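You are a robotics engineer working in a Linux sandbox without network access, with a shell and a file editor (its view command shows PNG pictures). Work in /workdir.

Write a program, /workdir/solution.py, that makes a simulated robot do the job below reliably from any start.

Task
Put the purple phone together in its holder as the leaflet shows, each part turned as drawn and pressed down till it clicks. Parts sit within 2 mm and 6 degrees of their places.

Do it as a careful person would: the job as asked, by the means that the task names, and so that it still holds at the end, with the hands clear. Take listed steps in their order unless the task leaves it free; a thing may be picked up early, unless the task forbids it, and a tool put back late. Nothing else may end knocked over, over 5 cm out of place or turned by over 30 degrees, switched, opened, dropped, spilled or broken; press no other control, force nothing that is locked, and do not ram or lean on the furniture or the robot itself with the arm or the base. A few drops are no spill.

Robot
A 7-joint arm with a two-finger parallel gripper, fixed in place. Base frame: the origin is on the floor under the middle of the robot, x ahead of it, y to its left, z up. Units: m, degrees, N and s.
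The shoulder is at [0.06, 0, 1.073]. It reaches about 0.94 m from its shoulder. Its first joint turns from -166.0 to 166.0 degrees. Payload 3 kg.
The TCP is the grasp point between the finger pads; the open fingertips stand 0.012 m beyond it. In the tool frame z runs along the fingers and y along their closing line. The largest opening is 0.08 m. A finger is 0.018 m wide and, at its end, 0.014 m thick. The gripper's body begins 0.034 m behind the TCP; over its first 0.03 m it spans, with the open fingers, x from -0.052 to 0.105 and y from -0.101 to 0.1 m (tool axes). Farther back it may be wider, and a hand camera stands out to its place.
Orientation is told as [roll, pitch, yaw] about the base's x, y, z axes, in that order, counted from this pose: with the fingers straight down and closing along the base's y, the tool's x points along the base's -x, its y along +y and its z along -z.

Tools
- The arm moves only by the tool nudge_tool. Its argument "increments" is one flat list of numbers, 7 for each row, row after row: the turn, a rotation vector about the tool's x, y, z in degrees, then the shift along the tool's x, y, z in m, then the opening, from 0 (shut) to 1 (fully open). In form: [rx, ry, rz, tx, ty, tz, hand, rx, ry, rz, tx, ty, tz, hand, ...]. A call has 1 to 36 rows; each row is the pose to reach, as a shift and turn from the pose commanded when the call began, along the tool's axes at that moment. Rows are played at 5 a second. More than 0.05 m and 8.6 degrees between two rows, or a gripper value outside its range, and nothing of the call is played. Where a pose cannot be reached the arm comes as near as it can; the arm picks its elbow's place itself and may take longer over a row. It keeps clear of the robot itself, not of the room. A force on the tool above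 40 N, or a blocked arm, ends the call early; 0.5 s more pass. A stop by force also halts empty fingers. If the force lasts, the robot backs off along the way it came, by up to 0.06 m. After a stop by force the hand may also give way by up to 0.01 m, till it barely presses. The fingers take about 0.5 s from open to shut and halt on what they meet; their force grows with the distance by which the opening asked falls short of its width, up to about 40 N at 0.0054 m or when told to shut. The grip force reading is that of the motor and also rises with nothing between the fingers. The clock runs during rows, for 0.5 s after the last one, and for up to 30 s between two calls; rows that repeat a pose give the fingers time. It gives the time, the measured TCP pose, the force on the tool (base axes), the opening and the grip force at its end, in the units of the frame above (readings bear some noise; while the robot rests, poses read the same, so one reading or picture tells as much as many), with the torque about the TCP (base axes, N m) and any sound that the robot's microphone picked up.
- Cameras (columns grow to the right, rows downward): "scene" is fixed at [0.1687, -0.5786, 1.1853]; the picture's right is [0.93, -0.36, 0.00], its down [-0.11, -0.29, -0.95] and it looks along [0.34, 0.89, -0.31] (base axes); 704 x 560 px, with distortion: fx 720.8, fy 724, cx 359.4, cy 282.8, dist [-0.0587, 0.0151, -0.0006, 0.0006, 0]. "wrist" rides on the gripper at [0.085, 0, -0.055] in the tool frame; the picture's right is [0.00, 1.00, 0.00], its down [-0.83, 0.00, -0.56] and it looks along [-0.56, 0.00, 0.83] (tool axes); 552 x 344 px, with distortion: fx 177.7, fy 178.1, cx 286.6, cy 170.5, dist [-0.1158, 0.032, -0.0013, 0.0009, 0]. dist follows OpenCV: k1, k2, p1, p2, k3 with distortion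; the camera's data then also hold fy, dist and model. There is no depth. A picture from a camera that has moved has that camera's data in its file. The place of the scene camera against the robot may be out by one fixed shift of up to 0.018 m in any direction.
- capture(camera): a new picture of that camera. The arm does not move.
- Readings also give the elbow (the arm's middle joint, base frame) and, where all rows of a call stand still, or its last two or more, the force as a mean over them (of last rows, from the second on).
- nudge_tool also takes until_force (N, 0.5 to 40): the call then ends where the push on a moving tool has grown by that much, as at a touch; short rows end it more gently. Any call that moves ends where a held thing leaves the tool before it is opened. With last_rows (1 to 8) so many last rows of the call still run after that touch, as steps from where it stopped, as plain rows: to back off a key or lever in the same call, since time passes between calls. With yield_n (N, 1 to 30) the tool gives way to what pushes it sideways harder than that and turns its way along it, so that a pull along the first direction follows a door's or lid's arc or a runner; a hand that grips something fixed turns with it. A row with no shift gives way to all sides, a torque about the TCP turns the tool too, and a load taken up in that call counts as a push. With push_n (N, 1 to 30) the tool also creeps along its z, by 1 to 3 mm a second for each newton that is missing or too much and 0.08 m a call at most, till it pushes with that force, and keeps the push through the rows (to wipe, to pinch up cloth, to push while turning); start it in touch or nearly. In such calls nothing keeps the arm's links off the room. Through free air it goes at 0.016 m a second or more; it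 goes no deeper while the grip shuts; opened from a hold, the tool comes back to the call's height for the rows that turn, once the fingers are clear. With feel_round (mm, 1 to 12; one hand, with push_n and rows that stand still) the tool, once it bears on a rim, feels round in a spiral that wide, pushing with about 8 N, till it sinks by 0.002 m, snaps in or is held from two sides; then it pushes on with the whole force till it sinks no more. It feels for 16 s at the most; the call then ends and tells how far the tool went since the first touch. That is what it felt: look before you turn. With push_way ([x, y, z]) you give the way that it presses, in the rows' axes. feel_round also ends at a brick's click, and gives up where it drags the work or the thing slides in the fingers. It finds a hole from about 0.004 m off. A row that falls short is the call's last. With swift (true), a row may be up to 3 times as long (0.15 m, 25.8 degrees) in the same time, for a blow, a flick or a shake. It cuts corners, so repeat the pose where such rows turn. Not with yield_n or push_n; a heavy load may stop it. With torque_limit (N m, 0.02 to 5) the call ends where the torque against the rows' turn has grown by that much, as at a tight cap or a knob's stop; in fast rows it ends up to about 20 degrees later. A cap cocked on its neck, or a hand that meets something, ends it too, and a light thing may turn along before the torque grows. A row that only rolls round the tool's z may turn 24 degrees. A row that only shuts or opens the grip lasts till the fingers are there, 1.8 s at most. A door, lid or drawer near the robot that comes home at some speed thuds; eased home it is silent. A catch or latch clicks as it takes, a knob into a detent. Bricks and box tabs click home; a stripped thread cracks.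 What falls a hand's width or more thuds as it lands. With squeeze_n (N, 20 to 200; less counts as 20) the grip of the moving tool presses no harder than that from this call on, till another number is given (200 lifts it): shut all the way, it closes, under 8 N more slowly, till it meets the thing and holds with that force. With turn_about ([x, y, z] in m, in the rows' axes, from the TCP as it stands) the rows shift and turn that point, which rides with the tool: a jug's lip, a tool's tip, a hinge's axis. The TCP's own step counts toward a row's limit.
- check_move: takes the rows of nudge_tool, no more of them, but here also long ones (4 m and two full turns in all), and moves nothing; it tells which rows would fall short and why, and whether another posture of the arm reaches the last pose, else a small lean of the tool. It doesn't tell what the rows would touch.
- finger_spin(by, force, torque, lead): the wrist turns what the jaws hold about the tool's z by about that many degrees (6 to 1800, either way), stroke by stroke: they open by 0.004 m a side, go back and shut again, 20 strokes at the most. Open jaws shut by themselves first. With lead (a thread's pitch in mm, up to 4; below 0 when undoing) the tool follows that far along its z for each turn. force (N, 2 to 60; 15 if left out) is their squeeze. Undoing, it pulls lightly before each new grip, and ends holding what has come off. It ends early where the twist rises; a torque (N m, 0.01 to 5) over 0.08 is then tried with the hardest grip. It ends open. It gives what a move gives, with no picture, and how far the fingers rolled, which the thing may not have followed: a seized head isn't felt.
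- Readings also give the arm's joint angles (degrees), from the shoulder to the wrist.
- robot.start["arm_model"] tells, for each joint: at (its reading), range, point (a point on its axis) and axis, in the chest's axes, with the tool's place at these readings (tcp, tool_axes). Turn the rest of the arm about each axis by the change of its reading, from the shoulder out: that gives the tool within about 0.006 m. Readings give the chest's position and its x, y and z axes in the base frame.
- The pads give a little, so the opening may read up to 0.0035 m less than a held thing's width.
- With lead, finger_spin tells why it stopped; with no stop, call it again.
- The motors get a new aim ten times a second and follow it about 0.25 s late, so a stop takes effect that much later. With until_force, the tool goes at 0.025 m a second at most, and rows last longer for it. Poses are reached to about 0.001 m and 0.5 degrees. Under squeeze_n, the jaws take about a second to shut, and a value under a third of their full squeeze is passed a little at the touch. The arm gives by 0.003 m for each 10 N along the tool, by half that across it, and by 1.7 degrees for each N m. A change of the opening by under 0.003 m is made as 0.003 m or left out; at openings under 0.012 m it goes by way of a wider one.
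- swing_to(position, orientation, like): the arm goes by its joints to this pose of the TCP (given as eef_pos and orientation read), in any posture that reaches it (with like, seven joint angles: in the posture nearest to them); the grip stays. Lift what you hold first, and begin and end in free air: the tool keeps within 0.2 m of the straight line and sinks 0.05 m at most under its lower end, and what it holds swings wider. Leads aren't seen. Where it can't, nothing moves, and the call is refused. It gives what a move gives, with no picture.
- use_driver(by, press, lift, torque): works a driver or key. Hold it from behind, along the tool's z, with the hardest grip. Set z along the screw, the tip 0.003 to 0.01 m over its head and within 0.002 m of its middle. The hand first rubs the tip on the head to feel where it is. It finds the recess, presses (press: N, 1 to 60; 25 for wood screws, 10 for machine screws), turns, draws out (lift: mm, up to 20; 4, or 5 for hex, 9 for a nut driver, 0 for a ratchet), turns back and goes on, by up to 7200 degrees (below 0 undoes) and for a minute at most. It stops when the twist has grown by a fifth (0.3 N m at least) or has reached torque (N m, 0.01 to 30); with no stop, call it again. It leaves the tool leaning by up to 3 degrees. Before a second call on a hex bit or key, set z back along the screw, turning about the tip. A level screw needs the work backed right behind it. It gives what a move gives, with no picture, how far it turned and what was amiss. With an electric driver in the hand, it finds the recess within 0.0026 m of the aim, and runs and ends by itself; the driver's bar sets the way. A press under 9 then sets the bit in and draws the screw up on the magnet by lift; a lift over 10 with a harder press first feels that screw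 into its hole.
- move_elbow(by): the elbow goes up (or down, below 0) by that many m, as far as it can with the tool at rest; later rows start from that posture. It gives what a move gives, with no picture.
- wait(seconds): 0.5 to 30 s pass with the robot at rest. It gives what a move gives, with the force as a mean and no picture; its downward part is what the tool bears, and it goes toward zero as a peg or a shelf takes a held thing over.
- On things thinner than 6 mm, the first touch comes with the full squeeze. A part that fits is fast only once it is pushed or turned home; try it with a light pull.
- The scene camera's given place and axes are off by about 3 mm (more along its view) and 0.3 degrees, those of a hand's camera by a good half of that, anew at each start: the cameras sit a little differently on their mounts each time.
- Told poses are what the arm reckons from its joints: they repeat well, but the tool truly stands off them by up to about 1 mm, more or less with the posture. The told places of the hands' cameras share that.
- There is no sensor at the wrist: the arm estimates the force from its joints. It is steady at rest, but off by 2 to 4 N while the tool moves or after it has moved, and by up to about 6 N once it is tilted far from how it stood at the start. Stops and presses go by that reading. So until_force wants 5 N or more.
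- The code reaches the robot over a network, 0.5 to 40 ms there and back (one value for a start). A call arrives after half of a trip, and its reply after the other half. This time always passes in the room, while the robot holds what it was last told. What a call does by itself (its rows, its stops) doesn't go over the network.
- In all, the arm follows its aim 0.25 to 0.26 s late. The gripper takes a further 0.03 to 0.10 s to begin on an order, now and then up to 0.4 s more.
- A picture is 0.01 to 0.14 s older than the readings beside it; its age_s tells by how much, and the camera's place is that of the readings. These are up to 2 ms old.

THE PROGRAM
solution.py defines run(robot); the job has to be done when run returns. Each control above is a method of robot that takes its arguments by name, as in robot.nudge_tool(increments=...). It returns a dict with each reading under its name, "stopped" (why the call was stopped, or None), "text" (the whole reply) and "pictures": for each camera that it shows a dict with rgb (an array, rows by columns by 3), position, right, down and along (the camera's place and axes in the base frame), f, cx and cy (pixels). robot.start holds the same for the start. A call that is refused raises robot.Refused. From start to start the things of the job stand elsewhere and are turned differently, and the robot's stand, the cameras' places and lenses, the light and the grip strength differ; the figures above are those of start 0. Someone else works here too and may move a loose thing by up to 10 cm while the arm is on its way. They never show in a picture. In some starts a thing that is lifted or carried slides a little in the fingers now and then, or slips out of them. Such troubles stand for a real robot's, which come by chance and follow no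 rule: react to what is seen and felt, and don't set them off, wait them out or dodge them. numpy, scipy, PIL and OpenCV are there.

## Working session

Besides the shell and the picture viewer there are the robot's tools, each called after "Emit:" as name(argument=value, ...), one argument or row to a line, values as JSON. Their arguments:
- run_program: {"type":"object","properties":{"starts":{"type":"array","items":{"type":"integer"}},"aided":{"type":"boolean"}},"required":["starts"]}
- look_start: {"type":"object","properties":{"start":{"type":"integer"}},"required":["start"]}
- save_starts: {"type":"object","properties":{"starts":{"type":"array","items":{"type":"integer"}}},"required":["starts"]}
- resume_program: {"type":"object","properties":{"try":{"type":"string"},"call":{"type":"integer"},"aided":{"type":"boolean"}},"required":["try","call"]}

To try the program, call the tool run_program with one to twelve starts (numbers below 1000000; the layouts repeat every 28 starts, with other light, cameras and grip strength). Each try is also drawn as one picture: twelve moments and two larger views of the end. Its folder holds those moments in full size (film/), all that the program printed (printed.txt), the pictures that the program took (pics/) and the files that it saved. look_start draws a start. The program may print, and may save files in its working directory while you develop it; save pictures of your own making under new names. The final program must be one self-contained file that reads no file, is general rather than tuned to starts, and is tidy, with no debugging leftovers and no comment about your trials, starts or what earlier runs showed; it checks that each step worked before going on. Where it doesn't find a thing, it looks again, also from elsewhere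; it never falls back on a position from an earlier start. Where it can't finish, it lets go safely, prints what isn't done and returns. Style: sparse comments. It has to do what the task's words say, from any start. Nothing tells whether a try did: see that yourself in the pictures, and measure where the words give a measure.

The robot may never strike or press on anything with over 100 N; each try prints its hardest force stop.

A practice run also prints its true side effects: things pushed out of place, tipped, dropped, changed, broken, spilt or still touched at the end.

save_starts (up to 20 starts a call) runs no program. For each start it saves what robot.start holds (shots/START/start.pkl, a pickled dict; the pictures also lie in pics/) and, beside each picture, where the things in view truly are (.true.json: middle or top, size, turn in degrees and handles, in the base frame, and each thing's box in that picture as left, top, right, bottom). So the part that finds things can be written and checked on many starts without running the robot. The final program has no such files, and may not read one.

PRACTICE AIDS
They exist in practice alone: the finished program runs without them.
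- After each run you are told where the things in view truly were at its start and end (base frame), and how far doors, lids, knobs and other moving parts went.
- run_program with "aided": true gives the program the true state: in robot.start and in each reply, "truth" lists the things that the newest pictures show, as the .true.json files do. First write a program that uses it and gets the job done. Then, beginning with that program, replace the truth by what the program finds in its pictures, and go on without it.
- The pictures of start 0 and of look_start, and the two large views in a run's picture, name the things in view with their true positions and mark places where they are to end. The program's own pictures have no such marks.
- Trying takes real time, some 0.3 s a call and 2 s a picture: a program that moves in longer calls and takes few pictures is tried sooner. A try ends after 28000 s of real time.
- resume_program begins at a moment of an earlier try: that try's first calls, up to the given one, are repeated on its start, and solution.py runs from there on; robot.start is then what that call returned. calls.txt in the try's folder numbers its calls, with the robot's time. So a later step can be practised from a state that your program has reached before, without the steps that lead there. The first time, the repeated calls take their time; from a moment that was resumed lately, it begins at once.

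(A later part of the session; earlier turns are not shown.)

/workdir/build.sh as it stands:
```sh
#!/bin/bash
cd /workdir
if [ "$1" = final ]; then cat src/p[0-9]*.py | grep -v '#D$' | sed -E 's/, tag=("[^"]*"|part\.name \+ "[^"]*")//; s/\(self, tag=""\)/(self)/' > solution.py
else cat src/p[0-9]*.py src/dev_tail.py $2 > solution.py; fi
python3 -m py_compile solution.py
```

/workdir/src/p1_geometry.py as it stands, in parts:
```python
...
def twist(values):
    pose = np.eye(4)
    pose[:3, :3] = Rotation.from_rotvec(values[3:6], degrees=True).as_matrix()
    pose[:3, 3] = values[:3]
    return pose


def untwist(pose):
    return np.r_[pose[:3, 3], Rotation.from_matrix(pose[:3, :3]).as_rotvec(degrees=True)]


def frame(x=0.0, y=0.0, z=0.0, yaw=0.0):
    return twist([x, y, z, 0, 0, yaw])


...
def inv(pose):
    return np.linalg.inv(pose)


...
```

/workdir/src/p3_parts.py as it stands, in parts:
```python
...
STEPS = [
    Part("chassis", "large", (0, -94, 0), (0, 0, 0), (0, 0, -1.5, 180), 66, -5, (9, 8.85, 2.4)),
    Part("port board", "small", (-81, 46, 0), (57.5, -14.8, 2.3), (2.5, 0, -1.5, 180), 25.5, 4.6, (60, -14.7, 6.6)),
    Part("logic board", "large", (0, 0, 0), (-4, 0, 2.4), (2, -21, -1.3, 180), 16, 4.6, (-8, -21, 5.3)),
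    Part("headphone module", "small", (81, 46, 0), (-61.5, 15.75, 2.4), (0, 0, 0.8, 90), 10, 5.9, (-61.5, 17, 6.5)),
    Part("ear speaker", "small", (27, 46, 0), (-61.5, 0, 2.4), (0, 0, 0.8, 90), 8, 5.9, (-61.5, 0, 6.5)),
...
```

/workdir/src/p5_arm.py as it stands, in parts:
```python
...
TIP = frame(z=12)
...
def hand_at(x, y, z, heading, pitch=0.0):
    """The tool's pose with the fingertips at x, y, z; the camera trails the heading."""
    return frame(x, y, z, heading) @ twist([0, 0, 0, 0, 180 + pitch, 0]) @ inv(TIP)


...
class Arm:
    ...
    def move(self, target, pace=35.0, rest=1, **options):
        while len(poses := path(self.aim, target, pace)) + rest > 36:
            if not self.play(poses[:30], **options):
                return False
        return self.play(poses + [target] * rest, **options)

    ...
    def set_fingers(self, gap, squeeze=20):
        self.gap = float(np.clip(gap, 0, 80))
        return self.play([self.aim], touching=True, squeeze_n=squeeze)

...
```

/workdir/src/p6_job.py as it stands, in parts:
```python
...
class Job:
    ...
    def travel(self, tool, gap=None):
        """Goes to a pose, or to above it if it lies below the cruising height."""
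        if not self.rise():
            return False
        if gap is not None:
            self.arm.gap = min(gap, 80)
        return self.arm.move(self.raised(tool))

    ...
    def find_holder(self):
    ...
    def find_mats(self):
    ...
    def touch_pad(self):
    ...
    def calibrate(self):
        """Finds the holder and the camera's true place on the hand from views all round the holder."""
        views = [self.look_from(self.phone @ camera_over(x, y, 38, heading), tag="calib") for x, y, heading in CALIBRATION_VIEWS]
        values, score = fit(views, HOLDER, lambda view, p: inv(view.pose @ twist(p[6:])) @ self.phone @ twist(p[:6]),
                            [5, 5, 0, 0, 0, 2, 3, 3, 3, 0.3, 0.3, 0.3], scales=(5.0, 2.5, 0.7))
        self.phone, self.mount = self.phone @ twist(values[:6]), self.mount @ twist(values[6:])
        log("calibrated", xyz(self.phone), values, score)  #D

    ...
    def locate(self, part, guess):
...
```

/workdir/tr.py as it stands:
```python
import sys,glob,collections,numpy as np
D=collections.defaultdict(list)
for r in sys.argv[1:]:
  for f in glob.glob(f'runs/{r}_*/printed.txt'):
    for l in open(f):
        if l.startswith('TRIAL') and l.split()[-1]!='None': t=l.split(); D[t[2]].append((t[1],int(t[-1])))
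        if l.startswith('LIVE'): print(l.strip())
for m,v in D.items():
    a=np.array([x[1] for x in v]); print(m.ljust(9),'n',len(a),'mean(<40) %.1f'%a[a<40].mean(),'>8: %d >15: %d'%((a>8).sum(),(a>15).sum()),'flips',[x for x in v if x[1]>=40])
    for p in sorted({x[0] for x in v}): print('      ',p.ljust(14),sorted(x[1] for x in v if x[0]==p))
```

Emit:
run_program(
  starts=[3,13,2,0],
  aided=true,
)

```text
start 3: the program ran to its end; ended at 298 s after 264 calls; force stops 0; side effects: none; picture: runs/027_start3/film.png
truly, at the start (base frame, m): phone chassis middle [0.499, 0.538, 0.755], turned -88.0 degrees; logic board middle [0.593, 0.541, 0.753], turned -88.0 degrees; port board middle [0.621, 0.145, 0.753], turned -97.0 degrees; selfie camera middle [0.615, 0.092, 0.753], turned -97.0 degrees; ear speaker middle [0.609, 0.038, 0.753], turned -97.0 degrees; headphone module middle [0.603, -0.016, 0.753], turned -97.0 degrees; speaker block middle [0.572, 0.151, 0.754], turned -97.0 degrees; coin motor middle [0.565, 0.097, 0.753], turned -97.0 degrees; wide camera middle [0.559, 0.044, 0.753], turned -97.0 degrees; zoom camera middle [0.553, -0.01, 0.753], turned -97.0 degrees; square shield middle [0.52, 0.157, 0.752], turned -97.0 degrees; long shield middle [0.514, 0.103, 0.752], turned -97.0 degrees; micro sim middle [0.508, 0.05, 0.751], turned -97.0 degrees; memory card middle [0.502, -0.004, 0.751], turned -97.0 degrees; link board middle [0.468, 0.163, 0.752], turned -97.0 degrees; pouch battery middle [0.68, 0.112, 0.753], turned -97.0 degrees
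truly, at the end (base frame, m): phone chassis middle [0.499, 0.538, 0.755], turned -88.0 degrees; logic board middle [0.593, 0.541, 0.753], turned -88.0 degrees; port board middle [0.625, 0.153, 0.75], turned -98.0 degrees; selfie camera middle [0.615, 0.09, 0.753], turned -98.0 degrees; ear speaker middle [0.608, 0.037, 0.753], turned -98.0 degrees; headphone module middle [0.601, -0.017, 0.753], turned -97.0 degrees; speaker block middle [0.573, 0.15, 0.754], turned -98.0 degrees; coin motor middle [0.566, 0.097, 0.753], turned -98.0 degrees; wide camera middle [0.559, 0.043, 0.753], turned -98.0 degrees; zoom camera middle [0.551, -0.01, 0.753], turned -98.0 degrees; square shield middle [0.522, 0.156, 0.752], turned -95.0 degrees; long shield middle [0.517, 0.105, 0.757], turned -115.0 degrees; micro sim middle [0.51, 0.051, 0.751], turned -98.0 degrees; memory card middle [0.505, -0.005, 0.748], turned -98.0 degrees; link board middle [0.47, 0.164, 0.752], turned 79.0 degrees; pouch battery middle [0.681, 0.109, 0.753], turned -98.0 degrees
oll  0.2 | w -0.9 F 18.1 tilt 2
 130   search [0. 0. 0. 0.] 0.72
 131   refine [-0.05  0.15  0.12  0.1 ] 0.74 [514.43 103.39 751.62 -96.57] (array([514., 103., 752.]), -96.0, 0)
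TRIAL long_shield s200 ez  0.18 dy  0.10 roll -0.1 | w -1.5 F 37.7 tilt 7
TRIAL long_shield p200 ez  0.08 dy -0.85 roll -0.1 | w -1.3 F 18.3 tilt 22
TRIAL long_shield pitch ez -0.14 dy  0.71 roll  0.1 | w -1.2 F 17.8 tilt 5
TRIAL long_shield yaw ez  0.08 dy  0.30 roll  0.1 | w -0.9 F 17.4 tilt 5
TRIAL long_shield pitch200 ez  0.18 dy -0.77 roll  0.3 | w -1.3 F 37.5 tilt 14
TRIAL long_shield s20 ez -0.52 dy  0.72 roll -0.2 | w -0.9 F 17.2 tilt 0
TRIAL long_shield s200 ez -0.52 dy  0.10 roll -0.2 | w -1.3 F 37.7 tilt 0
TRIAL long_shield p200 ez  0.08 dy  0.56 roll  0.0 | w -1.1 F 19.3 tilt 11
TRIAL long_shield pitch ez  0.06 dy -1.06 roll  0.2 | w -1.2 F 19.1 tilt 5
TRIAL long_shield yaw ez  0.38 dy  0.29 roll -0.1 | w -1.1 F 17.7 tilt 13
TRIAL long_shield pitch200 ez -0.56 dy  0.51 roll -0.0 | w -1.5 F 37.3 tilt 6
TRIAL long_shield s20 ez -0.32 dy -1.28 roll  0.1 | w -0.9 F 18.2 tilt 5
TRIAL long_shield s200 ez -0.12 dy  1.05 roll  0.1 | w -3.9 F 38.2 tilt 90
 148   search [-0.5 -1.   0.   0. ] 0.91
 148   refine [-0.31 -0.88  0.2  -1.03] 0.77 [507.18  50.13 751.7  -97.7 ] (array([507.,  50., 751.]), -98.0, 0)
 149    >> stopped in row 1: the held thing left the tool; the commanded pose is now the measured one None [] [-4.3, 24.3, 7.8, 144.1, -15.1, 12.1, -64.7]
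TRIAL micro_sim p200 ez  0.37 dy -0.22 roll  0.1 | w -3.5 F 14.9 tilt 75
 150   search [-1.  -1.5  0.   0. ] 0.95
 151   refine [-0.91 -1.63 -0.07 -1.67] 0.8 [500.24  -2.82 751.43 -98.34] (array([500.,  -3., 751.]), -98.0, 0)
TRIAL memory_card pitch ez  0.13 dy  0.13 roll -0.3 | w -10.9 F 34.1 tilt 90
 155   search [1. 2. 0. 0.] 0.77
 156   refine [ 1.43  1.91  0.33 -1.63] 0.56 [623.59 143.51 751.83 -98.29] (array([623., 144., 753.]), -98.0, 0)
TRIAL port_board yaw ez  0.07 dy  0.24 roll  0.1 | w -0.7 F 18.4 tilt 2
TRIAL port_board pitch200 ez  0.43 dy -0.28 roll  0.2 | w -1.3 F 38.4 tilt 7
TRIAL port_board s20 ez  0.07 dy  0.12 roll -0.2 | w -0.8 F 18.7 tilt 4
TRIAL port_board s200 ez -0.03 dy  0.00 roll -0.2 | w -1.1 F 37.4 tilt 0
TRIAL port_board p200 ez  0.07 dy -0.00 roll -0.2 | w -0.8 F 18.7 tilt 3
TRIAL port_board pitch ez -0.08 dy -0.10 roll  0.1 | w -0.7 F 18.4 tilt 2
TRIAL port_board yaw ez  0.57 dy -0.57 roll  0.2 | w -0.3 F 18.8 tilt 7
TRIAL port_board pitch200 ez  0.18 dy  0.65 roll  0.1 | w -1.4 F 38.0 tilt 50

start 13: the program ran to its end; ended at 366 s after 314 calls; force stops 1, the hardest at 40 N; side effects: none; picture: runs/027_start13/film.png
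truly, at the start (base frame, m): phone chassis middle [0.519, 0.583, 0.755], turned -96.0 degrees; logic board middle [0.612, 0.574, 0.753], turned -96.0 degrees; port board middle [0.669, 0.198, 0.753], turned -91.0 degrees; selfie camera middle [0.668, 0.144, 0.753], turned -91.0 degrees; ear speaker middle [0.667, 0.09, 0.753], turned -91.0 degrees; headphone module middle [0.666, 0.036, 0.753], turned -91.0 degrees; speaker block middle [0.619, 0.199, 0.754], turned -91.0 degrees; coin motor middle [0.618, 0.145, 0.753], turned -91.0 degrees; wide camera middle [0.617, 0.091, 0.753], turned -91.0 degrees; zoom camera middle [0.616, 0.037, 0.753], turned -91.0 degrees; square shield middle [0.567, 0.2, 0.752], turned -91.0 degrees; long shield middle [0.566, 0.146, 0.752], turned -91.0 degrees; micro sim middle [0.565, 0.092, 0.751], turned -91.0 degrees; memory card middle [0.564, 0.038, 0.751], turned -91.0 degrees; link board middle [0.515, 0.201, 0.752], turned -91.0 degrees; pouch battery middle [0.73, 0.17, 0.753], turned -91.0 degrees
truly, at the end (base frame, m): logic board middle [0.612, 0.574, 0.753], turned -96.0 degrees; port board middle [0.664, 0.188, 0.75], turned -94.0 degrees; selfie camera middle [0.666, 0.143, 0.753], turned -89.0 degrees; ear speaker middle [0.667, 0.089, 0.753], turned -91.0 degrees; headphone module middle [0.667, 0.035, 0.753], turned -90.0 degrees; speaker block middle [0.616, 0.197, 0.754], turned -89.0 degrees; coin motor middle [0.617, 0.143, 0.753], turned -89.0 degrees; wide camera middle [0.617, 0.089, 0.753], turned -90.0 degrees; zoom camera middle [0.617, 0.035, 0.753], turned -90.0 degrees; square shield middle [0.562, 0.195, 0.752], turned -84.0 degrees; long shield middle [0.564, 0.164, 0.744], turned -12.0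 degrees; micro sim middle [0.568, 0.086, 0.751], turned -92.0 degrees; memory card middle [0.576, 0.019, 0.743], turned 176.0 degrees; link board middle [0.513, 0.209, 0.744], turned -90.0 degrees; pouch battery middle [0.728, 0.17, 0.753], turned -89.0 degrees; charging coil middle [0.728, 0.062, 0.752], turned -90.0 degrees
200 ez -0.15 dy -1.21 roll  0.0 | w -3.5 F 41.0 tilt 0
TRIAL memory_card p200 ez -0.25 dy  0.53 roll -0.1 | w -2.0 F 0.1 tilt 0
TRIAL memory_card pitch ez  0.31 dy -0.13 roll -0.1 | w -3.6 F 33.7 tilt 0
TRIAL memory_card yaw ez  0.35 dy  0.11 roll -0.3 | w -3.5 F 32.1 tilt 0
TRIAL memory_card pitch200 ez -0.29 dy -0.12 roll -0.0 | w -3.7 F 40.5 tilt 0
TRIAL memory_card s20 ez -0.35 dy -0.09 roll  0.3 | w -3.5 F 32.0 tilt 0
TRIAL memory_card s200 ez -0.35 dy  0.10 roll  0.3 | w -3.5 F 41.0 tilt 0
TRIAL memory_card p200 ez -0.25 dy -0.10 roll -0.2 | w -2.2 F 0.1 tilt 0
TRIAL memory_card pitch ez  0.46 dy  0.67 roll  0.1 | w -11.0 F 10.2 tilt 0
TRIAL memory_card yaw ez  0.75 dy -0.20 roll -0.3 | w -3.5 F 31.0 tilt 0
 178    >> stopped in row 1: the force on the tool passed its limit at 40 N (the readings are from after the stop); the commanded pose is now the measured one None [] [4.3, 29.6, 1.5, 129.3, -35.0, 27.9, -49.6]
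TRIAL memory_card pitch200 ez -0.05 dy -1.30 roll -0.0 | w -11.0 F 31.3 tilt 0
TRIAL memory_card s20 ez  0.35 dy  1.04 roll  0.1 | w -3.5 F 30.6 tilt 0
TRIAL memory_card s200 ez  0.35 dy -0.00 roll  0.1 | w -3.5 F 40.8 tilt 0
TRIAL memory_card p200 ez -0.35 dy -0.11 roll  0.2 | w -2.0 F 0.0 tilt 0
TRIAL memory_card pitch ez  0.02 dy -0.01 roll -0.0 | w -3.6 F 32.7 tilt 0
TRIAL memory_card yaw ez -0.55 dy  0.39 roll -0.1 | w -3.5 F 32.3 tilt 0
TRIAL memory_card pitch200 ez  0.70 dy -0.46 roll -0.2 | w -11.0 F 31.7 tilt 0
TRIAL memory_card s20 ez  0.05 dy  0.38 roll -0.3 | w -3.5 F 31.7 tilt 0
TRIAL memory_card s200 ez  0.15 dy -0.11 roll -0.3 | w -3.5 F 40.8 tilt 0
TRIAL memory_card p200 ez  0.15 dy  0.02 roll  0.2 | w -2.2 F 0.1 tilt 0
TRIAL memory_card pitch ez -0.05 dy  0.22 roll  0.3 | w -3.6 F 33.3 tilt 0
 192   search [ 1.5 -1.5  0.   3. ] 0.71
 193   refine [ 1.8  -1.42 -0.18  0.7 ] 0.48 [665.27 197.56 751.2  -90.09] (array([666., 197., 753.]), -90.0, 0)
TRIAL port_board yaw ez -0.32 dy  0.18 roll  0.0 | w -0.8 F 20.1 tilt 2
TRIAL port_board pitch200 ez  0.26 dy -0.27 roll  0.0 | w -1.1 F 40.8 tilt 5
TRIAL port_board s20 ez -0.12 dy  0.02 roll  0.1 | w -0.8 F 20.0 tilt 3
TRIAL port_board s200 ez -0.02 dy -0.01 roll  0.1 | w -1.1 F 41.1 tilt 0
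TRIAL port_board p200 ez -0.02 dy  0.01 roll  0.1 | w -0.8 F 19.5 tilt 0
TRIAL port_board pitch ez  0.01 dy -0.17 roll -0.1 | w -0.8 F 20.4 tilt 2
TRIAL port_board yaw ez -0.32 dy  0.19 roll -0.1 | w -0.7 F 19.8 tilt 8
TRIAL port_board pitch200 ez -0.36 dy  0.26 roll -0.2 | w -1.1 F 41.4 tilt 53

start 2: the program ran to its end; ended at 365 s after 318 calls; force stops 0; side effects: none; picture: runs/027_start2/film.png
truly, at the start (base frame, m): phone chassis middle [0.065, 0.657, 0.755], turned -36.0 degrees; logic board middle [0.12, 0.733, 0.753], turned -36.0 degrees; port board middle [0.42, 0.49, 0.753], turned -40.0 degrees; selfie camera middle [0.461, 0.456, 0.753], turned -40.0 degrees; ear speaker middle [0.503, 0.422, 0.753], turned -40.0 degrees; headphone module middle [0.545, 0.387, 0.753], turned -40.0 degrees; speaker block middle [0.388, 0.452, 0.754], turned -40.0 degrees; coin motor middle [0.43, 0.417, 0.753], turned -40.0 degrees; wide camera middle [0.471, 0.383, 0.753], turned -40.0 degrees; zoom camera middle [0.513, 0.349, 0.753], turned -40.0 degrees; square shield middle [0.355, 0.412, 0.752], turned -40.0 degrees; long shield middle [0.397, 0.377, 0.752], turned -40.0 degrees; micro sim middle [0.438, 0.343, 0.751], turned -40.0 degrees; memory card middle [0.48, 0.309, 0.751], turned -40.0 degrees; link board middle [0.322, 0.372, 0.752], turned -40.0 degrees; pouch battery middle [0.48, 0.521, 0.753], turned -40.0 degrees
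truly, at the end (base frame, m): phone chassis middle [0.065, 0.657, 0.755], turned -36.0 degrees; logic board middle [0.12, 0.733, 0.753], turned -36.0 degrees; port board middle [0.414, 0.501, 0.749], turned -42.0 degrees; selfie camera middle [0.464, 0.459, 0.753], turned -40.0 degrees; ear speaker middle [0.505, 0.425, 0.753], turned -40.0 degrees; headphone module middle [0.546, 0.39, 0.753], turned -41.0 degrees; speaker block middle [0.391, 0.456, 0.754], turned -40.0 degrees; coin motor middle [0.433, 0.421, 0.753], turned -40.0 degrees; wide camera middle [0.474, 0.387, 0.753], turned -40.0 degrees; zoom camera middle [0.513, 0.353, 0.753], turned -40.0 degrees; square shield middle [0.385, 0.406, 0.744], turned -125.0 degrees; long shield middle [0.398, 0.382, 0.752], turned -38.0 degrees; micro sim middle [0.443, 0.35, 0.748], turned -38.0 degrees; memory card middle [0.481, 0.311, 0.751], turned -40.0 degrees; link board middle [0.329, 0.386, 0.744], turned -35.0 degrees; pouch battery middle [0.483, 0.524, 0.753], turned -40.0 degrees
 -0.9 F 17.5 tilt 2
TRIAL square_shield pitch200 ez -0.20 dy  0.95 roll -0.1 | w -1.0 F 30.8 tilt 2
TRIAL square_shield s20 ez  0.42 dy  0.27 roll  0.1 | w -0.9 F 17.5 tilt 5
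TRIAL square_shield s200 ez  0.32 dy -1.02 roll  0.1 | w -17.2 F 29.7 tilt 89
 150   search [-1.5  2.   0.  -0. ] 0.64
 151   refine [-1.78  2.05 -0.02 -0.95] 0.84 [397.35 381.05 752.26 -40.69] (array([397., 381., 752.]), -41.0, 0)
TRIAL long_shield p200 ez -0.08 dy -0.04 roll  0.1 | w -1.1 F 18.1 tilt 7
TRIAL long_shield pitch ez  0.33 dy -0.61 roll -0.0 | w -1.0 F 18.4 tilt 9
TRIAL long_shield yaw ez  0.22 dy  1.14 roll  0.1 | w -1.0 F 18.1 tilt 5
TRIAL long_shield pitch200 ez -0.53 dy -0.58 roll -0.2 | w -1.2 F 29.9 tilt 12
TRIAL long_shield s20 ez  0.22 dy -0.42 roll  0.2 | w -3.2 F 19.5 tilt 107
 159   search [-2.5  2.5  0.  -0. ] 0.9
 160   refine [-2.37  2.7  -0.21 -1.32] 0.85 [438.84 347.4  752.08 -41.06] (array([439., 347., 751.]), -40.0, 0)
TRIAL micro_sim s200 ez -0.08 dy  0.30 roll  0.1 | w -1.7 F 29.7 tilt 12
TRIAL micro_sim p200 ez  0.02 dy -0.00 roll  0.1 | w -1.4 F 19.4 tilt 8
TRIAL micro_sim pitch ez -0.16 dy -0.89 roll -0.3 | w -1.1 F 17.7 tilt 4
TRIAL micro_sim yaw ez  0.52 dy  1.22 roll -0.4 | w -3.3 F 20.9 tilt 85
 167   search [-1.5  3.   0.  -0. ] 0.95
 168   refine [-1.73  3.    0.07 -1.2 ] 0.88 [481.05 312.71 752.35 -40.94] (array([481., 312., 751.]), -40.0, 0)
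TRIAL memory_card pitch200 ez -0.35 dy -0.27 roll  0.1 | w -1.2 F 30.0 tilt 0
TRIAL memory_card s20 ez -0.38 dy  0.55 roll -0.1 | w -1.4 F 18.2 tilt 10
TRIAL memory_card s200 ez -0.48 dy  0.00 roll -0.1 | w -3.5 F 29.1 tilt 118
 174   search [-0.5  4.   0.  -0. ] 0.76
 177   refine [-0.22  3.68  0.18 -0.59] 0.68 [423.28 494.26 752.47 -40.33] (array([423., 494., 753.]), -40.0, 0)
TRIAL port_board p200 ez -0.18 dy  0.17 roll  0.1 | w -0.8 F 18.5 tilt 2
TRIAL port_board pitch ez -0.28 dy  0.41 roll -0.1 | w -0.8 F 17.0 tilt 5
TRIAL port_board yaw ez  0.72 dy -0.43 roll  0.3 | w -0.9 F 17.5 tilt 8
TRIAL port_board pitch200 ez  0.21 dy  0.20 roll  0.1 | w -1.0 F 30.0 tilt 4
TRIAL port_board s20 ez -0.28 dy -0.18 roll -0.1 | w -0.8 F 17.3 tilt 1
TRIAL port_board s200 ez -0.38 dy  0.14 roll -0.1 | w -0.9 F 30.2 tilt 3
TRIAL port_board p200 ez -0.28 dy -0.53 roll -0.1 | w -0.7 F 18.4 tilt 3
TRIAL port_board pitch ez  0.63 dy  0.12 roll -0.2 | w -0.7 F 17.1 tilt 2
TRIAL port_board yaw ez  0.72 dy -0.04 roll  0.3 | w -0.4 F 17.7 tilt 8
TRIAL port_board pitch200 ez -0.14 dy  0.38 roll -0.0 | w -1.0 F 29.9 tilt 43

start 0: the program ran to its end; ended at 466 s after 407 calls; force stops 2, the hardest at 40 N; side effects: none; picture: runs/027_start0/film.png
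truly, at the start (base frame, m): phone chassis middle [0.483, 0.607, 0.755], turned -93.0 degrees; logic board middle [0.577, 0.601, 0.753], turned -93.0 degrees; port board middle [0.617, 0.217, 0.753], turned -85.0 degrees; selfie camera middle [0.622, 0.163, 0.753], turned -85.0 degrees; ear speaker middle [0.626, 0.109, 0.753], turned -85.0 degrees; headphone module middle [0.63, 0.055, 0.753], turned -85.0 degrees; speaker block middle [0.567, 0.212, 0.754], turned -85.0 degrees; coin motor middle [0.572, 0.159, 0.753], turned -85.0 degrees; wide camera middle [0.576, 0.105, 0.753], turned -85.0 degrees; zoom camera middle [0.581, 0.051, 0.753], turned -85.0 degrees; square shield middle [0.515, 0.208, 0.752], turned -85.0 degrees; long shield middle [0.52, 0.154, 0.752], turned -85.0 degrees; micro sim middle [0.524, 0.101, 0.751], turned -85.0 degrees; memory card middle [0.529, 0.047, 0.751], turned -85.0 degrees; link board middle [0.464, 0.204, 0.752], turned -85.0 degrees; pouch battery middle [0.681, 0.195, 0.753], turned -85.0 degrees
truly, at the end (base frame, m): phone chassis middle [0.483, 0.607, 0.755], turned -93.0 degrees; logic board middle [0.577, 0.601, 0.753], turned -93.0 degrees; port board middle [0.62, 0.214, 0.753], turned -83.0 degrees; selfie camera middle [0.624, 0.161, 0.753], turned -84.0 degrees; ear speaker middle [0.628, 0.108, 0.753], turned -86.0 degrees; headphone module middle [0.633, 0.054, 0.753], turned -86.0 degrees; speaker block middle [0.57, 0.212, 0.754], turned -86.0 degrees; coin motor middle [0.574, 0.157, 0.753], turned -85.0 degrees; wide camera middle [0.578, 0.104, 0.753], turned -86.0 degrees; zoom camera middle [0.583, 0.05, 0.753], turned -87.0 degrees; square shield middle [0.517, 0.209, 0.752], turned -80.0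 degrees; long shield middle [0.51, 0.13, 0.744], turned 61.0 degrees; micro sim middle [0.52, 0.116, 0.743], turned 178.0 degrees; memory card middle [0.533, 0.019, 0.743], turned 105.0 degrees; link board middle [0.466, 0.223, 0.744], turned 93.0 degrees; pouch battery middle [0.684, 0.193, 0.753], turned -86.0 degrees
easured one None [] [29.6, 27.8, -20.0, 138.7, -19.4, 16.9, -67.1]
TRIAL memory_card pitch200 ez -0.01 dy -0.91 roll  0.0 | w -9.0 F 0.0 tilt 0
 201   search [2. 4. 0. 0.] 0.74
 202   refine [ 2.21  3.82 -0.27 -1.4 ] 0.57 [620.03 216.5  750.52 -86.6 ] (array([621., 216., 753.]), -86.0, 0)
TRIAL port_board s20 ez  0.07 dy -0.14 roll  0.1 | w -0.8 F 18.7 tilt 3
TRIAL port_board s200 ez  0.17 dy  0.00 roll  0.1 | w -1.1 F 40.2 tilt 0
TRIAL port_board p200 ez  0.17 dy -0.01 roll  0.1 | w -0.9 F 19.4 tilt 4
TRIAL port_board pitch ez -0.34 dy  0.26 roll -0.0 | w -0.8 F 19.2 tilt 0
TRIAL port_board yaw ez -0.13 dy -0.66 roll -0.2 | w -0.8 F 19.7 tilt 0
TRIAL port_board pitch200 ez  0.07 dy  0.55 roll -0.3 | w -1.1 F 39.7 tilt 4
TRIAL port_board s20 ez -0.13 dy -0.63 roll  0.2 | w -0.8 F 19.1 tilt 4
TRIAL port_board s200 ez -0.13 dy  1.06 roll  0.2 | w -2.3 F 39.7 tilt 17
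TRIAL port_board p200 ez -0.13 dy -0.08 roll -0.3 | w -1.0 F 18.7 tilt 5
TRIAL port_board pitch ez -0.27 dy -0.53 roll -0.2 | w -0.8 F 18.3 tilt 2
TRIAL port_board yaw ez  0.57 dy -0.03 roll  0.3 | w -0.7 F 19.4 tilt 0
TRIAL port_board pitch200 ez  0.25 dy -0.04 roll -0.1 | w -1.1 F 40.5 tilt 2
TRIAL port_board s20 ez -0.33 dy  0.82 roll -0.1 | w -1.2 F 19.4 tilt 8
TRIAL port_board s200 ez -0.03 dy -1.10 roll -0.1 | w -1.6 F 39.8 tilt 11
TRIAL port_board p200 ez -0.03 dy  0.00 roll -0.1 | w -1.5 F 18.3 tilt 13
TRIAL port_board pitch ez -0.13 dy  0.66 roll -0.0 | w -0.8 F 19.5 tilt 3
TRIAL port_board yaw ez -0.13 dy -0.40 roll  0.0 | w -0.8 F 19.3 tilt 0
TRIAL port_board pitch200 ez -0.04 dy  1.24 roll  0.1 | w -2.4 F 39.7 tilt 17
TRIAL port_board s20 ez -0.53 dy -0.18 roll -0.1 | w -0.8 F 19.2 tilt 3
TRIAL port_board s200 ez  0.37 dy  0.46 roll -0.0 | w -1.1 F 40.2 tilt 1
TRIAL port_board p200 ez  0.47 dy -1.65 roll  0.0 | w -1.4 F 18.4 tilt 14
TRIAL port_board pitch ez  0.19 dy  0.04 roll  0.1 | w -0.9 F 19.1 tilt 4
TRIAL port_board yaw ez  0.57 dy  0.09 roll  0.1 | w -0.8 F 19.3 tilt 0
TRIAL port_board pitch200 ez -0.16 dy  0.47 roll -0.3 | w -1.0 F 39.6 tilt 2
TRIAL port_board s20 ez  0.07 dy -0.05 roll  0.0 | w -0.7 F 16.2 tilt 0
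TRIAL port_board s200 ez  0.07 dy  0.00 roll  0.0 | w -1.1 F 40.2 tilt 2
TRIAL port_board p200 ez -0.03 dy  0.08 roll  0.1 | w -0.8 F 19.0 tilt 0
TRIAL port_board pitch ez  0.04 dy -0.32 roll  0.1 | w -0.8 F 18.7 tilt 3
TRIAL port_board yaw ez -0.03 dy  0.58 roll  0.0 | w -0.9 F 19.8 tilt 5
TRIAL port_board pitch200 ez  0.05 dy  0.06 roll -0.0 | w -1.1 F 40.0 tilt 0
```

```bash
cd /workdir && python3 tr.py 027
```

```text
LIVE True 6 6
LIVE True 5 5
LIVE True 90 90
LIVE True 20 20
yaw       n 56 mean(<40) 3.6 >8: 7 >15: 3 flips [('micro_sim', 85)]
       link_board     [0, 3, 4, 4, 6, 7, 20]
       long_shield    [0, 0, 0, 0, 0, 5, 5, 12, 13]
       memory_card    [0, 0, 0, 0, 0, 0, 0, 0, 0, 8]
       micro_sim      [0, 0, 85]
       port_board     [0, 0, 0, 0, 2, 2, 5, 7, 8, 8, 8]
       square_shield  [0, 0, 0, 0, 0, 0, 0, 0, 0, 2, 2, 5, 8, 13, 14, 25]
pitch200  n 57 mean(<40) 4.4 >8: 15 >15: 6 flips [('port_board', 50), ('long_shield', 80), ('micro_sim', 144), ('port_board', 53), ('port_board', 43)]
       link_board     [0, 0, 0, 0, 2, 3, 6, 9]
       long_shield    [0, 0, 0, 6, 6, 8, 12, 14, 80]
       memory_card    [0, 0, 0, 0, 0, 0, 0, 0, 0, 0, 3]
       micro_sim      [12, 144]
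       port_board     [0, 2, 2, 4, 4, 5, 7, 17, 43, 50, 53]
       square_shield  [2, 3, 3, 3, 5, 5, 5, 5, 6, 6, 7, 9, 9, 11, 12, 15]
s20       n 54 mean(<40) 3.6 >8: 8 >15: 3 flips [('link_board', 141), ('long_shield', 107)]
       link_board     [0, 0, 1, 4, 4, 5, 8, 10, 141]
       long_shield    [0, 0, 0, 0, 5, 7, 12, 107]
       memory_card    [0, 0, 0, 0, 0, 0, 0, 0, 7, 10, 15]
       micro_sim      [0, 0]
       port_board     [0, 1, 3, 3, 3, 4, 4, 8]
       square_shield  [0, 0, 1, 2, 2, 3, 3, 4, 5, 5, 5, 6, 6, 7, 9, 17]
s200      n 54 mean(<40) 4.1 >8: 14 >15: 5 flips [('long_shield', 90), ('link_board', 90), ('square_shield', 89), ('memory_card', 118)]
       link_board     [0, 0, 0, 2, 7, 12, 15, 90]
       long_shield    [0, 0, 0, 0, 5, 7, 7, 90]
       memory_card    [0, 0, 0, 0, 0, 0, 0, 0, 0, 12, 118]
       micro_sim      [0, 0, 12]
       port_board     [0, 0, 0, 1, 2, 3, 11, 17]
       square_shield  [0, 0, 0, 1, 3, 4, 4, 4, 5, 7, 7, 13, 14, 15, 15, 89]
p200      n 54 mean(<40) 5.3 >8: 14 >15: 6 flips [('micro_sim', 75), ('link_board', 61), ('square_shield', 121)]
       link_board     [0, 0, 6, 8, 9, 15, 61]
       long_shield    [0, 0, 0, 0, 7, 11, 22, 29]
       memory_card    [0, 0, 0, 0, 0, 0, 0, 0, 0, 12]
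       micro_sim      [0, 0, 8, 75]
       port_board     [0, 0, 2, 3, 3, 4, 5, 13, 14]
       square_shield  [0, 0, 2, 2, 3, 5, 5, 6, 7, 7, 8, 8, 13, 13, 19, 121]
pitch     n 54 mean(<40) 2.7 >8: 8 >15: 2 flips [('memory_card', 90), ('micro_sim', 112)]
       link_board     [0, 0, 0, 4, 7, 9]
       long_shield    [0, 0, 0, 0, 2, 5, 5, 9, 14]
       memory_card    [0, 0, 0, 0, 0, 0, 0, 0, 0, 0, 90]
       micro_sim      [0, 0, 4, 112]
       port_board     [0, 2, 2, 2, 2, 3, 3, 4, 5]
       square_shield  [0, 0, 0, 0, 0, 0, 1, 2, 2, 4, 5, 7, 9, 13, 15]
```

```bash
cd /workdir && cat > xh.py <<'E'
def prep(self):
    self.find_holder(); self.touch_pad()
    self.calibrate(); self.find_mats()
    P={p.name:p for p in STEPS}
    for name in ("zoom camera","wide camera","selfie camera"):
        part=P[name]; self.locate(part,self.mats["small"]@frame(*part.rest[:2],0,part.rest[2]))
    return P,self.arm,np.random.default_rng(int(abs(self.phone[0,3])*100))
def now(job,part):
    t=job.arm.reply.get("truth"); t=t["things"] if isinstance(t,dict) and "things" in t else t
    t=[t for t in t or [] if t["name"].endswith(part.name)]; return t[0] if t else None
THICK={"link board":2.3,"square shield":2.15,"long shield":2.15,"micro sim":.7,"memory card":.7,"port board":1.3}
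E
cat > x11.py <<'E'
def exp(self):
    P,arm,rng=prep(self)
    modes=["base","roll1","rollh","shallow","deep","roll2","pitch40"]; n0=rng.integers(7)
    for name in ("link board","square shield","long shield","micro sim","memory card","port board"):
        part=P[name]; w=part.width; pose=self.locate(part,self.mats["small"]@frame(*part.rest[:2],0,part.rest[2])); prev=0; th=np.degrees(THICK[name]/w)
        for k in range(35):
            mode=modes[n0%7]; n0+=1
            x,y,z,h=part.grip
            if mode=="shallow": z=THICK[name]-1.3
            if mode=="deep": z=-6.8
            g=pose@hand_at(x,y,z,h)
            if mode.startswith("roll"): a={"1":1,"h":.5,"2":2}[mode[-1]]*th; g=g@TIP@frame(0,0,z)@twist([0,0,0,a,0,0])@frame(0,0,-z+w/2*np.radians(a))@inv(TIP)
            if mode=="pitch40": g=g@TIP@twist([0,0,0,0,-25,0])@frame(0,0,0.5)@inv(TIP)
            if k==0: self.travel(g,w+5)
            T=g@frame(0,rng.normal(0,.15))
            arm.move(T,pace=10,rest=2); e=untwist(inv(g@TIP)@arm.pose@TIP)
            t0=now(self,part)
            if not t0 or t0["tilt"]>3 or t0["centre"][2]<.7505: print("LOST",name,t0); break
            arm.set_fingers(0,20); t1=now(self,part)["tilt"]
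            print("TRIAL",name.replace(" ","_"),mode,"ez %5.2f dy %5.2f roll %4.1f"%(-e[2],e[1]-prev,e[3]),"| w %.1f F"%(arm.width-w),arm.reply["grip_force"],"tilt",t1,flush=True); prev=e[1]
            arm.set_fingers(round(w)+5,200)
            if t1>40: break
    print("x"*3000)
Job.run=exp
E
./build.sh dev "xh.py x11.py"
```

```text
(no output)
```

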